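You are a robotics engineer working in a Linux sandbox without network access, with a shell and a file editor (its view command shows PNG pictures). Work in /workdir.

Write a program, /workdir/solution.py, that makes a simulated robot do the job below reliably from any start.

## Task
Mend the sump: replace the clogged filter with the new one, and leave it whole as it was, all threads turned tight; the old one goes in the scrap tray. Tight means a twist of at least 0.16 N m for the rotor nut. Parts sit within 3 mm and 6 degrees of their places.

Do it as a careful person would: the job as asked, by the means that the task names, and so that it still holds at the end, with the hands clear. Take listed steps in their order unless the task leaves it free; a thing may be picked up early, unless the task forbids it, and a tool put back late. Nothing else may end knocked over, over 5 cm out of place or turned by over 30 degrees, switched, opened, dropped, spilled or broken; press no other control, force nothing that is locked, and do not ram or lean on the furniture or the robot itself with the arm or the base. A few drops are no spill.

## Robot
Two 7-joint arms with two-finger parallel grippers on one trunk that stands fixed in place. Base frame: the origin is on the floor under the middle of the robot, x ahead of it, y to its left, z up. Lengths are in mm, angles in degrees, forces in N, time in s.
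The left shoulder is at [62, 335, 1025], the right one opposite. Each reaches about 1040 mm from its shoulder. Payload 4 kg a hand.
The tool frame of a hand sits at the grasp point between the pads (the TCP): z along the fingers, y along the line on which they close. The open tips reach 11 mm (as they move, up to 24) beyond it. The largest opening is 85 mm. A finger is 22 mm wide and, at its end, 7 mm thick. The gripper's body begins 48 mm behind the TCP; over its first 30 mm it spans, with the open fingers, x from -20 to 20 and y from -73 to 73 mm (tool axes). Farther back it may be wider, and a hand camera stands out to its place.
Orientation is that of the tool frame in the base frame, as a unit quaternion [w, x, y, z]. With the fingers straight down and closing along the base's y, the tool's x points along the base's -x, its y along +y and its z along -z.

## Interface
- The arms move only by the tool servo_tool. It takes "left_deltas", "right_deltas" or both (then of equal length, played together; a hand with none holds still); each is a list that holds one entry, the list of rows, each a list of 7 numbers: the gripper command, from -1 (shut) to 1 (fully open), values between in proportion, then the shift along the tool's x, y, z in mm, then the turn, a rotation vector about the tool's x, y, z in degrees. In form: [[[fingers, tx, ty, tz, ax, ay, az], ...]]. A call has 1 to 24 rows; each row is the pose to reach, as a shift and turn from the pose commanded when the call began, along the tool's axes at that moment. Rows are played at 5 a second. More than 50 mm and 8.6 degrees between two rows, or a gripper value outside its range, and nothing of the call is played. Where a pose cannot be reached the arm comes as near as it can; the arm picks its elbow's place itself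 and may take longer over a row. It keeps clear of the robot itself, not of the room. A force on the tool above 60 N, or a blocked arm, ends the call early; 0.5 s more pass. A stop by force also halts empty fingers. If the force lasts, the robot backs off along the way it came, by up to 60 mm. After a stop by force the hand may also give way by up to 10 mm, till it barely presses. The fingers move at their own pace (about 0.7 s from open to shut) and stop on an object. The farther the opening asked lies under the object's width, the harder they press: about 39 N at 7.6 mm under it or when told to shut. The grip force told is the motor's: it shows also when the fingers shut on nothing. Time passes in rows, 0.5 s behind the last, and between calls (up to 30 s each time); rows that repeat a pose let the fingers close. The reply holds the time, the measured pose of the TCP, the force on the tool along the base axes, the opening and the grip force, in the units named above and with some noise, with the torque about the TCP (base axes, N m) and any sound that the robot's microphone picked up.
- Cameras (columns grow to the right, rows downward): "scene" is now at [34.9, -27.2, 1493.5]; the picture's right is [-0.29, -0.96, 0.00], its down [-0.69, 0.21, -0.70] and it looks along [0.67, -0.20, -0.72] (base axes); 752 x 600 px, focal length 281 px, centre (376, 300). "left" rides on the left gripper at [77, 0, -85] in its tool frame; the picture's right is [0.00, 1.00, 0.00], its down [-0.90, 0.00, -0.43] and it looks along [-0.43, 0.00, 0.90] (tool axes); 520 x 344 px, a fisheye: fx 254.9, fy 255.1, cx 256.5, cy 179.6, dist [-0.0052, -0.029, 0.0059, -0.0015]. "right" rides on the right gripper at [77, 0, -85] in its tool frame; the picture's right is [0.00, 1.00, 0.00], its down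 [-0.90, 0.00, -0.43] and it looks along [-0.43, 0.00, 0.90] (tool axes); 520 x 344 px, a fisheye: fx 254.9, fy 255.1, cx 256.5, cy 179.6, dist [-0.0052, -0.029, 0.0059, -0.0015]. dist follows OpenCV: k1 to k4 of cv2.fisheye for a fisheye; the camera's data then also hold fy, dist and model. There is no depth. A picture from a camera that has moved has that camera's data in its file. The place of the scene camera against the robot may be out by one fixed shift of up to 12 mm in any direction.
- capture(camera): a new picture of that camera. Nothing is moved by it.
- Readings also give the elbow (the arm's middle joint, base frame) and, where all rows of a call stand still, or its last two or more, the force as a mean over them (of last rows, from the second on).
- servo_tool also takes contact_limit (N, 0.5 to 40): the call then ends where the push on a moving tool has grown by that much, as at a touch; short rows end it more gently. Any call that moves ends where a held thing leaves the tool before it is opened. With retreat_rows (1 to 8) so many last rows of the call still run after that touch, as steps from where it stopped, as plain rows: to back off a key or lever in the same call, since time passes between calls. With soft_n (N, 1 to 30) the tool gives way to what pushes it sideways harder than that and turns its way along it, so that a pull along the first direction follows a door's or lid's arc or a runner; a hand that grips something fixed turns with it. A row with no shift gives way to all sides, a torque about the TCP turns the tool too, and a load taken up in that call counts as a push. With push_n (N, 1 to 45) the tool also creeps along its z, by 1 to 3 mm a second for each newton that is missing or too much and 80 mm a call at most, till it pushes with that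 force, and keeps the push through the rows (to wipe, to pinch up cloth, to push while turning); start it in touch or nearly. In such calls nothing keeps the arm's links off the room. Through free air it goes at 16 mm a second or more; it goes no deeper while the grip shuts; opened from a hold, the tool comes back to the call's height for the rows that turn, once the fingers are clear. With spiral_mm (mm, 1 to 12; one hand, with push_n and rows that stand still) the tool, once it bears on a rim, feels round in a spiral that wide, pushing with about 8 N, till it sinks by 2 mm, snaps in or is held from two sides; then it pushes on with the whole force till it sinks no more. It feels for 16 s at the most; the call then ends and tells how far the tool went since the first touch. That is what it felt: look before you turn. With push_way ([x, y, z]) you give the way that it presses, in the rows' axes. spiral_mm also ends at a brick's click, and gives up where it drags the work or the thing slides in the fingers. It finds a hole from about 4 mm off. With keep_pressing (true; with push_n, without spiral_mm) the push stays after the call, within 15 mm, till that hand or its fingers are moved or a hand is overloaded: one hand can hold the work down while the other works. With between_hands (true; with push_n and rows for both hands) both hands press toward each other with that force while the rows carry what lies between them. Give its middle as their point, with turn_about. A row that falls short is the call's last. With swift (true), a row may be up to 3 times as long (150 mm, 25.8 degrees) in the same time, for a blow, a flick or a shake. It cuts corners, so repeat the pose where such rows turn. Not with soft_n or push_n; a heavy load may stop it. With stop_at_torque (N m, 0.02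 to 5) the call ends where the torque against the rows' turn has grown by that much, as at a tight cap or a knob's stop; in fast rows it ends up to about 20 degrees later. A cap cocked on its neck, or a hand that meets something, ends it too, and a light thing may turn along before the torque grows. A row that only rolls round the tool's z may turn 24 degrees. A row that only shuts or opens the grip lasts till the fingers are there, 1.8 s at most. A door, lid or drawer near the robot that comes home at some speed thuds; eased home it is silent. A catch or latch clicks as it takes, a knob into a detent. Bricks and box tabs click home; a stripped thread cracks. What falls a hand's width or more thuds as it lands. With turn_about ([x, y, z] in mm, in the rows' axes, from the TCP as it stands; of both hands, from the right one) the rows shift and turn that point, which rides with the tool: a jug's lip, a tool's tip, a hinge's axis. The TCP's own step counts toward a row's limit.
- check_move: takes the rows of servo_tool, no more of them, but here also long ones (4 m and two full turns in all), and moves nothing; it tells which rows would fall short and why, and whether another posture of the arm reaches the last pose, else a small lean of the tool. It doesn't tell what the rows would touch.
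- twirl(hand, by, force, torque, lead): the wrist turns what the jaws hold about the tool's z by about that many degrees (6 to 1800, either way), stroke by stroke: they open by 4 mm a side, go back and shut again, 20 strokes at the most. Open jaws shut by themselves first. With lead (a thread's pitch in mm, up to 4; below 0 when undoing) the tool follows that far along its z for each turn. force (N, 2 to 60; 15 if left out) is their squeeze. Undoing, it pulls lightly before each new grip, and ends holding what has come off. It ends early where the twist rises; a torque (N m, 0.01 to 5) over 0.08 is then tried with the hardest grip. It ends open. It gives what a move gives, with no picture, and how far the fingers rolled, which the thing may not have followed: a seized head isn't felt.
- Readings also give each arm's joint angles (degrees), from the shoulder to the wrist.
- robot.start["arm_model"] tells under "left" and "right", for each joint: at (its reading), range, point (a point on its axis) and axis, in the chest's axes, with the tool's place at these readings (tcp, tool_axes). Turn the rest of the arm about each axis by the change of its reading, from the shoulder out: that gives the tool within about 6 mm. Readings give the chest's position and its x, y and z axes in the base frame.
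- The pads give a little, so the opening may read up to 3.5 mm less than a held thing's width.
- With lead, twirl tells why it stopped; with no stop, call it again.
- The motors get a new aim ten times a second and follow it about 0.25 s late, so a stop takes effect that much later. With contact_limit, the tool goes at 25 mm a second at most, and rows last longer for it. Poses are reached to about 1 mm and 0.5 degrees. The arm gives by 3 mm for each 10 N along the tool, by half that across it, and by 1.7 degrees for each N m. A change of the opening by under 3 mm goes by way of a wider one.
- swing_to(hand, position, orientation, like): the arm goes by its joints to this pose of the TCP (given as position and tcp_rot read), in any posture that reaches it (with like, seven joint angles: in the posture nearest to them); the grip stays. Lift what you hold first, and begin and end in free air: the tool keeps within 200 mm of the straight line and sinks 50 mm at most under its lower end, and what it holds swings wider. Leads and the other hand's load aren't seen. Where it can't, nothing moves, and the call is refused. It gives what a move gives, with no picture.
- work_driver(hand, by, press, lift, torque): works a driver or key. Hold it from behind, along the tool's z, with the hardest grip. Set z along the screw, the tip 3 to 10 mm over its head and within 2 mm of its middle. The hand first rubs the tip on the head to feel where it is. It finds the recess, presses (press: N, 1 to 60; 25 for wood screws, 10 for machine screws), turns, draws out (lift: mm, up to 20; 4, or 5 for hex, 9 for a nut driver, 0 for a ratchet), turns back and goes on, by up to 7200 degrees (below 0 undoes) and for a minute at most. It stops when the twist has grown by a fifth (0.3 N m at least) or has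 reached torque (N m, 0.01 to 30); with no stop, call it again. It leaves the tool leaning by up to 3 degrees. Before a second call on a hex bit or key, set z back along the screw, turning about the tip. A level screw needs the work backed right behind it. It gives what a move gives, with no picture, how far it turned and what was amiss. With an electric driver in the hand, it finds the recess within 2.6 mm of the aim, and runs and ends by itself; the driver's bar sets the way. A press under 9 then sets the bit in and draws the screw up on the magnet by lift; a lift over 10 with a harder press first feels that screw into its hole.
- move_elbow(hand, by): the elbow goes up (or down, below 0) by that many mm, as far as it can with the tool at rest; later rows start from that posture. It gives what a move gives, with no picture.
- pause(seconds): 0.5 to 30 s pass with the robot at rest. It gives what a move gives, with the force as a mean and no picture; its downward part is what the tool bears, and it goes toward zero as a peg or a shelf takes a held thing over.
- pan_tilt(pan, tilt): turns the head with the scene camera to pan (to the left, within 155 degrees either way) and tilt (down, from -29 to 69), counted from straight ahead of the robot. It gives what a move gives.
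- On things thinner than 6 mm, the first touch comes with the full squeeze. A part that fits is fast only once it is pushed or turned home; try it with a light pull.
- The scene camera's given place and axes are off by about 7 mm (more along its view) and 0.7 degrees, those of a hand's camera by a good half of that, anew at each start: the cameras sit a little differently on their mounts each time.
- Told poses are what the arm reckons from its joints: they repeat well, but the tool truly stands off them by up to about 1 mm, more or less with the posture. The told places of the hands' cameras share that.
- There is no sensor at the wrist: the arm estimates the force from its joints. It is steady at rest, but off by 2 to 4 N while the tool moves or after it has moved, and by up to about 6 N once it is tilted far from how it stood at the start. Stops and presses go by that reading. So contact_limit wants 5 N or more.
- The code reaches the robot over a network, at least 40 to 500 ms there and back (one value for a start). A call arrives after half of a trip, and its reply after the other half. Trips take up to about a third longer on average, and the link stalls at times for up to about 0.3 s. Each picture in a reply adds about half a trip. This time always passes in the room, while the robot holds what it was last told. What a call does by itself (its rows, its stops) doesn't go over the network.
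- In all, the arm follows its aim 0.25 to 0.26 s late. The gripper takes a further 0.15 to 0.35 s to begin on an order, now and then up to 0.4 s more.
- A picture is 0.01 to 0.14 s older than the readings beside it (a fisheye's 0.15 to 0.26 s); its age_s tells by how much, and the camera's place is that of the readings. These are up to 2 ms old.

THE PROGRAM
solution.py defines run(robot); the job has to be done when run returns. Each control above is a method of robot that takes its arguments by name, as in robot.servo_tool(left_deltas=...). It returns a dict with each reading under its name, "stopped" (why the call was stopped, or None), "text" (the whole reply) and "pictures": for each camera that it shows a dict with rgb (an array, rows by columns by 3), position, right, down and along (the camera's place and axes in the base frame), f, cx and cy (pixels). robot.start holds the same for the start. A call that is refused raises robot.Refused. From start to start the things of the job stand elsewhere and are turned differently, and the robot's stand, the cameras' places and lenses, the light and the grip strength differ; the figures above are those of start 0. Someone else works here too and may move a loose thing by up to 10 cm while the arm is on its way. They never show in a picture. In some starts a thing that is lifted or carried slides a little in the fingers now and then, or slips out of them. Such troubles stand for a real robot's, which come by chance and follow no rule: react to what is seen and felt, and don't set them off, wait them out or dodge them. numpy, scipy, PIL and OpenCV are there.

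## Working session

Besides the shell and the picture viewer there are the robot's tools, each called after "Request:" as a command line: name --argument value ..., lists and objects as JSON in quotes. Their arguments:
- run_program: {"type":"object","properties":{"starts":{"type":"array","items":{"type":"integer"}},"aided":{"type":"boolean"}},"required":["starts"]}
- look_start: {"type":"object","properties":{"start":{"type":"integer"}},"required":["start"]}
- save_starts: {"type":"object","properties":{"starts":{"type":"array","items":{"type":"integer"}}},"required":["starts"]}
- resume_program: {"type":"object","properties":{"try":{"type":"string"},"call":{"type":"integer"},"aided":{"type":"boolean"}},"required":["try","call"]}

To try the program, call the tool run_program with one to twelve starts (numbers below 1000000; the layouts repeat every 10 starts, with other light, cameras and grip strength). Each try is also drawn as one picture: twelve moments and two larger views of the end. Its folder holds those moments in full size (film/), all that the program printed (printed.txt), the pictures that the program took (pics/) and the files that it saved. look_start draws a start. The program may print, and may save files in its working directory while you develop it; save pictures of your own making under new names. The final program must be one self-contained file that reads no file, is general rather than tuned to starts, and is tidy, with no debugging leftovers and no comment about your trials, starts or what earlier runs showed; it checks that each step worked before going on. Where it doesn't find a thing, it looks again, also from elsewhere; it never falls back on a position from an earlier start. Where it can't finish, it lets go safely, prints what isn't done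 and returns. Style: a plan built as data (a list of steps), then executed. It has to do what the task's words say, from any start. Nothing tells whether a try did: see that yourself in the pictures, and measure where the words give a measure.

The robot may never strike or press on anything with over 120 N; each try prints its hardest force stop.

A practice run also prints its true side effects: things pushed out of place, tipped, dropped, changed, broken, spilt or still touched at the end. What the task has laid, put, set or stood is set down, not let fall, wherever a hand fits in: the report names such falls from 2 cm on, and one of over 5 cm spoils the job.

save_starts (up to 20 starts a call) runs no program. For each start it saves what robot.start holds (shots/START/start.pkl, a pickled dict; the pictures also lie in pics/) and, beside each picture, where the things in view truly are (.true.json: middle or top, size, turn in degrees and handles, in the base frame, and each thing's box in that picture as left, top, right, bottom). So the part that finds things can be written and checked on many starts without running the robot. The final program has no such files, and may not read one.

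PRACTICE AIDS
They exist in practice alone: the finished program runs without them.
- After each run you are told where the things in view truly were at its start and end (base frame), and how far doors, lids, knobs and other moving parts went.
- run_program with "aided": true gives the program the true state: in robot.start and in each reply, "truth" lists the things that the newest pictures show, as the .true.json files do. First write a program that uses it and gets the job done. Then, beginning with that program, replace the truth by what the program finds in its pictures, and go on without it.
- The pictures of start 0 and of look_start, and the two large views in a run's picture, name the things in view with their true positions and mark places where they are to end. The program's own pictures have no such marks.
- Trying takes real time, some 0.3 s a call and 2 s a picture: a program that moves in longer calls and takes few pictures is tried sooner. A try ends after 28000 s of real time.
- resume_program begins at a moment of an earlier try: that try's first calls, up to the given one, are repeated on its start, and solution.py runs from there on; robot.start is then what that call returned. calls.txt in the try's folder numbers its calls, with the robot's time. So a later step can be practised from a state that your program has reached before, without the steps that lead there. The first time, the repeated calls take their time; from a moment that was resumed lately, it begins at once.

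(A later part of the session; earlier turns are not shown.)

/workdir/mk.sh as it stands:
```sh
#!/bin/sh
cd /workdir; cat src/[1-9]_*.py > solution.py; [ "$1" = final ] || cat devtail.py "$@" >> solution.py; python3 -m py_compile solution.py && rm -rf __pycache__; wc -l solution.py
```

```bash
cd /workdir && ./mk.sh final && cmp solution.py solution_026.py && cmp solution.py runs/026_start55/solution.py && echo "final build restored"; for s in 42 46; do echo == $s; grep -E "TROUBLE|SEE|PLAN|PUT|BLOCKER" runs/027_start$s/log.txt | awk '/TROUBLE/{n=22} n-->0' | cut -c1-190; done
```

```text
1984 solution.py
final build restored
== 42
124  530.8 TROUBLE it slipped out of the fingers
127  536.0 SEE clogged filter 0.54 [ 797.3 -154.2  803. ] y136.2 t180.0 TRUE [809.0, -154.0, 777.0] y-72.0 t116 z731.0 0.4s
129  541.0 SEE clogged filter 0.55 [ 799.3 -152.9  803. ] y136.2 t180.0 TRUE [809.0, -154.0, 777.0] y-72.0 t116 z731.0 0.4s
132  549.2 SEE clogged filter 0.55 [ 796.1 -157.7  740.5] y90.0 t0.0 TRUE [809.0, -154.0, 777.0] y-72.0 t116 z731.0 0.4s
132  549.2 SEE clogged filter 0.63 [ 795.9 -157.5  740.4] y90.0 t0.0 TRUE [809.0, -154.0, 777.0] y-72.0 t116 z731.0 1.8s
132  549.2 PLAN clogged filter on the bench lean 145 cost 0.0 w 50 open 66 wind -12 -> [ 624.2 -622.9  766.5] y-30.0 t90.0 wind -114 0.6s
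134  558.2 SEE clogged filter 0.78 [ 783.7 -156.5  797.2] y93.8 t122.6 TRUE [809.0, -154.0, 777.0] y-72.0 t116 z731.0 0.7s
152  605.2 SEE clogged filter 0.99 [ 626.1 -623.3  767.2] y-30.5 t89.9 TRUE [610.0, -650.0, 766.0] y149.0 t90 z730.0 0.0s
152  605.2 PUT on the bench True
155  614.1 SEE clogged filter 0.99 [ 626.  -623.8  767.1] y-30.5 t89.9 TRUE [610.0, -650.0, 766.0] y149.0 t90 z730.0 0.0s
157  618.7 SEE clogged filter 1.01 [ 625.7 -623.4  767.1] y-30.5 t89.9 TRUE [610.0, -650.0, 766.0] y149.0 t90 z730.0 0.0s
160  626.6 SEE clogged filter 1.03 [ 625.7 -623.5  767.2] y-30.3 t89.9 TRUE [610.0, -650.0, 766.0] y149.0 t90 z730.0 0.0s
160  626.6 SEE clogged filter 1.00 [ 625.7 -623.6  767. ] y-30.4 t89.9 TRUE [610.0, -650.0, 766.0] y149.0 t90 z730.0 0.0s
160  626.6 PLAN clogged filter on the bench lean 70 cost 0.0 w 52 open 68 wind -78 -> [563.6  -5.  740.5] y120.0 t0.0 wind -6 0.3s
162  631.5 SEE clogged filter 0.98 [ 625.6 -623.8  767.1] y-30.6 t89.9 TRUE [610.0, -650.0, 766.0] y149.0 t90 z730.0 0.0s
181  687.1 SEE clogged filter 0.93 [565.2  -5.2 741.9] y119.9 t0.8 TRUE [564.0, -4.0, 771.0] y-96.0 t0 z740.0 0.0s
181  687.1 PUT on the bench True
184  695.4 SEE clogged filter 0.87 [567.5  -3.5 741.8] y119.9 t0.8 TRUE [564.0, -4.0, 771.0] y-96.0 t0 z740.0 0.0s
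186  700.0 SEE clogged filter 0.96 [566.3  -3.  741.8] y119.9 t0.8 TRUE [564.0, -4.0, 771.0] y-96.0 t0 z740.0 0.0s
189  707.8 SEE clogged filter 0.95 [566.4  -4.8 741.9] y119.9 t0.8 TRUE [564.0, -4.0, 771.0] y-96.0 t0 z740.0 0.0s
189  707.8 SEE clogged filter 0.91 [565.9  -3.1 740.9] y119.9 t0.8 TRUE [564.0, -4.0, 771.0] y-96.0 t0 z740.0 0.0s
189  707.8 PLAN clogged filter in the scrap tray lean 24 cost 0.0 w 52 open 68 wind 0 -> [ 858.6 -571.   744.6] y75.7 t0.0 wind 3 0.0s
== 46
178  623.8 TROUBLE it slipped out of the fingers
181  628.5 SEE flat strainer 1.05 [ 670.3 -407.9  739.5] y-170.1 t0.0 TRUE [670.0, -407.0, 750.0] y-170.0 t0 z740.0 0.2s
183  633.0 SEE flat strainer 0.96 [ 670.2 -407.4  739.6] y-170.0 t0.0 TRUE [670.0, -407.0, 750.0] y-170.0 t0 z740.0 0.2s
186  640.5 SEE flat strainer 1.02 [ 670.  -407.5  739.4] y-170.0 t0.0 TRUE [670.0, -407.0, 750.0] y-170.0 t0 z740.0 0.2s
186  640.5 SEE flat strainer 1.14 [ 670.2 -407.6  739.5] y-170.1 t0.0 TRUE [670.0, -407.0, 750.0] y-170.0 t0 z740.0 0.0s
186  640.5 PLAN flat strainer in the sump lean 0 cost 0.0 w 40 open 56 wind 17 -> [ 668.  -205.6  808.5] y-89.7 t0.0 wind 79 0.1s
189  650.7 SEE flat strainer 1.08 [ 670.3 -407.6  739.7] y-170.1 t0.0 TRUE [670.0, -407.0, 750.0] y-170.0 t0 z740.0 0.0s
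206  687.9 SEE flat strainer 0.77 [ 668.3 -206.1  808.6] y-89.6 t0.0 TRUE [669.0, -206.0, 819.0] y-90.0 t0 z809.0 1.0s
206  687.9 PUT in the sump True
208  692.7 SEE blue basket 1.12 [624.6 -24.5 739.2] y-74.8 t0.1 TRUE [624.0, -24.0, 770.0] y-75.0 t0 z740.0 0.0s
208  692.7 PLAN blue basket in the sump lean 0 cost 0.0 w 26 open 42 wind 1 -> [ 667.7 -160.6  771.5] y-89.7 t0.0 wind -1 0.1s
210  695.5 SEE blue basket 1.10 [624.2 -24.7 739.1] y-74.8 t0.1 TRUE [624.0, -24.0, 770.0] y-75.0 t0 z740.0 0.0s
216  709.7 TROUBLE it slipped out of the fingers
219  713.8 SEE blue basket 1.04 [683.1 -60.  739.4] y-82.7 t0.0 TRUE [683.0, -60.0, 770.0] y-78.0 t0 z740.0 0.3s
221  718.4 SEE blue basket 1.08 [683.2 -60.1 739.4] y-82.7 t0.0 TRUE [683.0, -60.0, 770.0] y-78.0 t0 z740.0 0.4s
224  726.0 SEE blue basket 1.05 [683.  -59.9 739.5] y-82.7 t0.0 TRUE [683.0, -60.0, 770.0] y-78.0 t0 z740.0 0.4s
224  726.0 SEE blue basket 1.19 [683.1 -60.  739.4] y-82.7 t0.0 TRUE [683.0, -60.0, 770.0] y-78.0 t0 z740.0 0.0s
224  726.0 PLAN blue basket in the sump lean 0 cost 0.0 w 26 open 42 wind -2 -> [ 667.7 -160.6  771.5] y-89.7 t0.0 wind -1 0.1s
226  732.2 SEE blue basket 1.08 [682.8 -60.5 739.3] y-82.7 t0.0 TRUE [683.0, -60.0, 770.0] y-78.0 t0 z740.0 0.1s
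243  765.2 SEE blue basket 1.15 [ 668.9 -161.   771.4] y-89.7 t0.0 TRUE [669.0, -160.0, 802.0] y-85.0 t0 z772.0 0.0s
243  765.2 PUT in the sump True
246  772.8 SEE spray rotor 1.10 [ 714.7 -550.9  741. ] y177.5 t0.2 TRUE [714.0, -550.0, 751.0] y177.0 t0 z740.0 0.0s
246  772.8 PLAN spray rotor in the sump lean 0 cost 0.0 w 42 open 58 wind 16 -> [ 668.2 -250.6  841.5] y-89.7 t0.0 wind 82 0.0s
249  777.3 SEE spray rotor 1.11 [ 715.4 -550.2  740.9] y177.7 t0.2 TRUE [714.0, -550.0, 751.0] y177.0 t0 z740.0 0.0s
268  817.1 SEE spray rotor 1.03 [ 668.3 -250.1  841.5] y-90.4 t0.0 TRUE [668.0, -250.0, 853.0] y-91.0 t0 z842.0 0.1s
268  817.1 PUT in the sump True
273  828.6 SEE rotor nut 1.20 [ 654.6 -626.2  739.8] y60.0 t0.3 TRUE [654.0, -626.0, 748.0] y-142.0 t0 z740.0 0.0s
273  828.6 PLAN rotor nut in the sump lean 0 cost 0.0 w 32 open 48 wind 0 -> [ 668.2 -250.6  864.5] y105.3 t0.0 wind 7 0.0s
276  832.7 SEE rotor nut 1.20 [ 654.7 -626.1  739.9] y63.8 t0.3 TRUE [654.0, -626.0, 748.0] y-142.0 t0 z740.0 0.0s
296  878.7 SEE rotor nut 1.18 [ 668.2 -250.3  872.4] y105.4 t0.0 TRUE [668.0, -250.0, 881.0] y-97.0 t0 z873.0 0.1s
296  878.7 PUT in the sump True
296  878.7 PLAN rotor nut in the sump lean 0 cost 0.0 w 32 open 48 wind 0 -> [ 668.2 -250.6  864.5] y105.3 t0.0 wind 7 0.1s
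298  881.0 SEE rotor nut 1.13 [ 668.2 -250.6  871.9] y97.9 t0.0 TRUE [668.0, -250.0, 881.0] y-97.0 t0 z873.0 0.1s
310 1094.2 SEE spray rotor 0.88 [ 668.6 -250.6  841.4] y-90.3 t0.0 TRUE [668.0, -250.0, 853.0] y-91.0 t0 z842.0 0.1s
```

```bash
cd /workdir && python - <<'E'
from PIL import Image, ImageDraw
sheet=Image.new('RGB',(4*400,3*300))
for i,s in enumerate(range(44,56)):
    im=Image.open(f'runs/026_start{s}/film.png').convert('RGB').crop((200,660,480,870)).resize((400,300),Image.LANCZOS)
    ImageDraw.Draw(im).text((5,5),str(s),fill=(255,0,0)); sheet.paste(im,((i%4)*400,(i//4)*300))
sheet.save('/tmp/ends.png')
E
grep -n -i -E "debug|trial|start [0-9]|todo|pickle|truth" solution.py
```

```text
688:    spread: size of the first trial steps, along and about the frame's axes.
695:    n, trials, random = len(many.p), 24, np.random.default_rng(0)
698:        steps = random.normal(size=(n * trials, 6)) * np.array(spread) * size
699:        steps *= random.random((n * trials, 6)) < 0.6
700:        steps[::trials] = 0
701:        many = many[np.repeat(np.arange(n), trials)]
704:        scores = score_poses(shape, many, views, blur).reshape(n, trials)
705:        many, scores = many[np.arange(n) * trials + scores.argmax(1)], scores.max(1)
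```

View /tmp/ends.png

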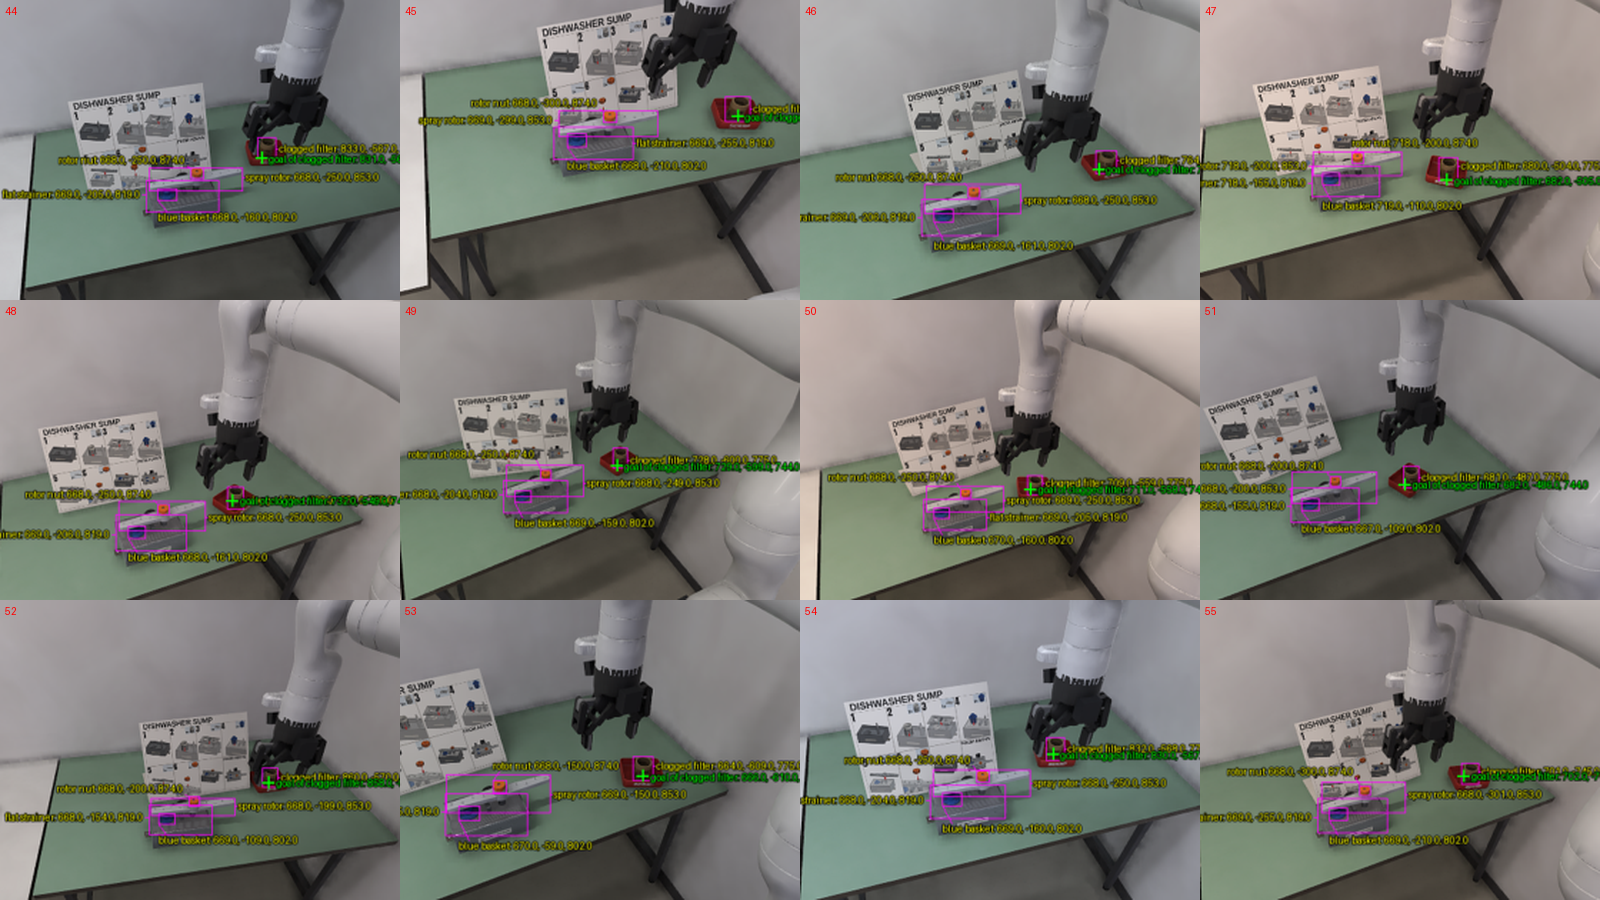

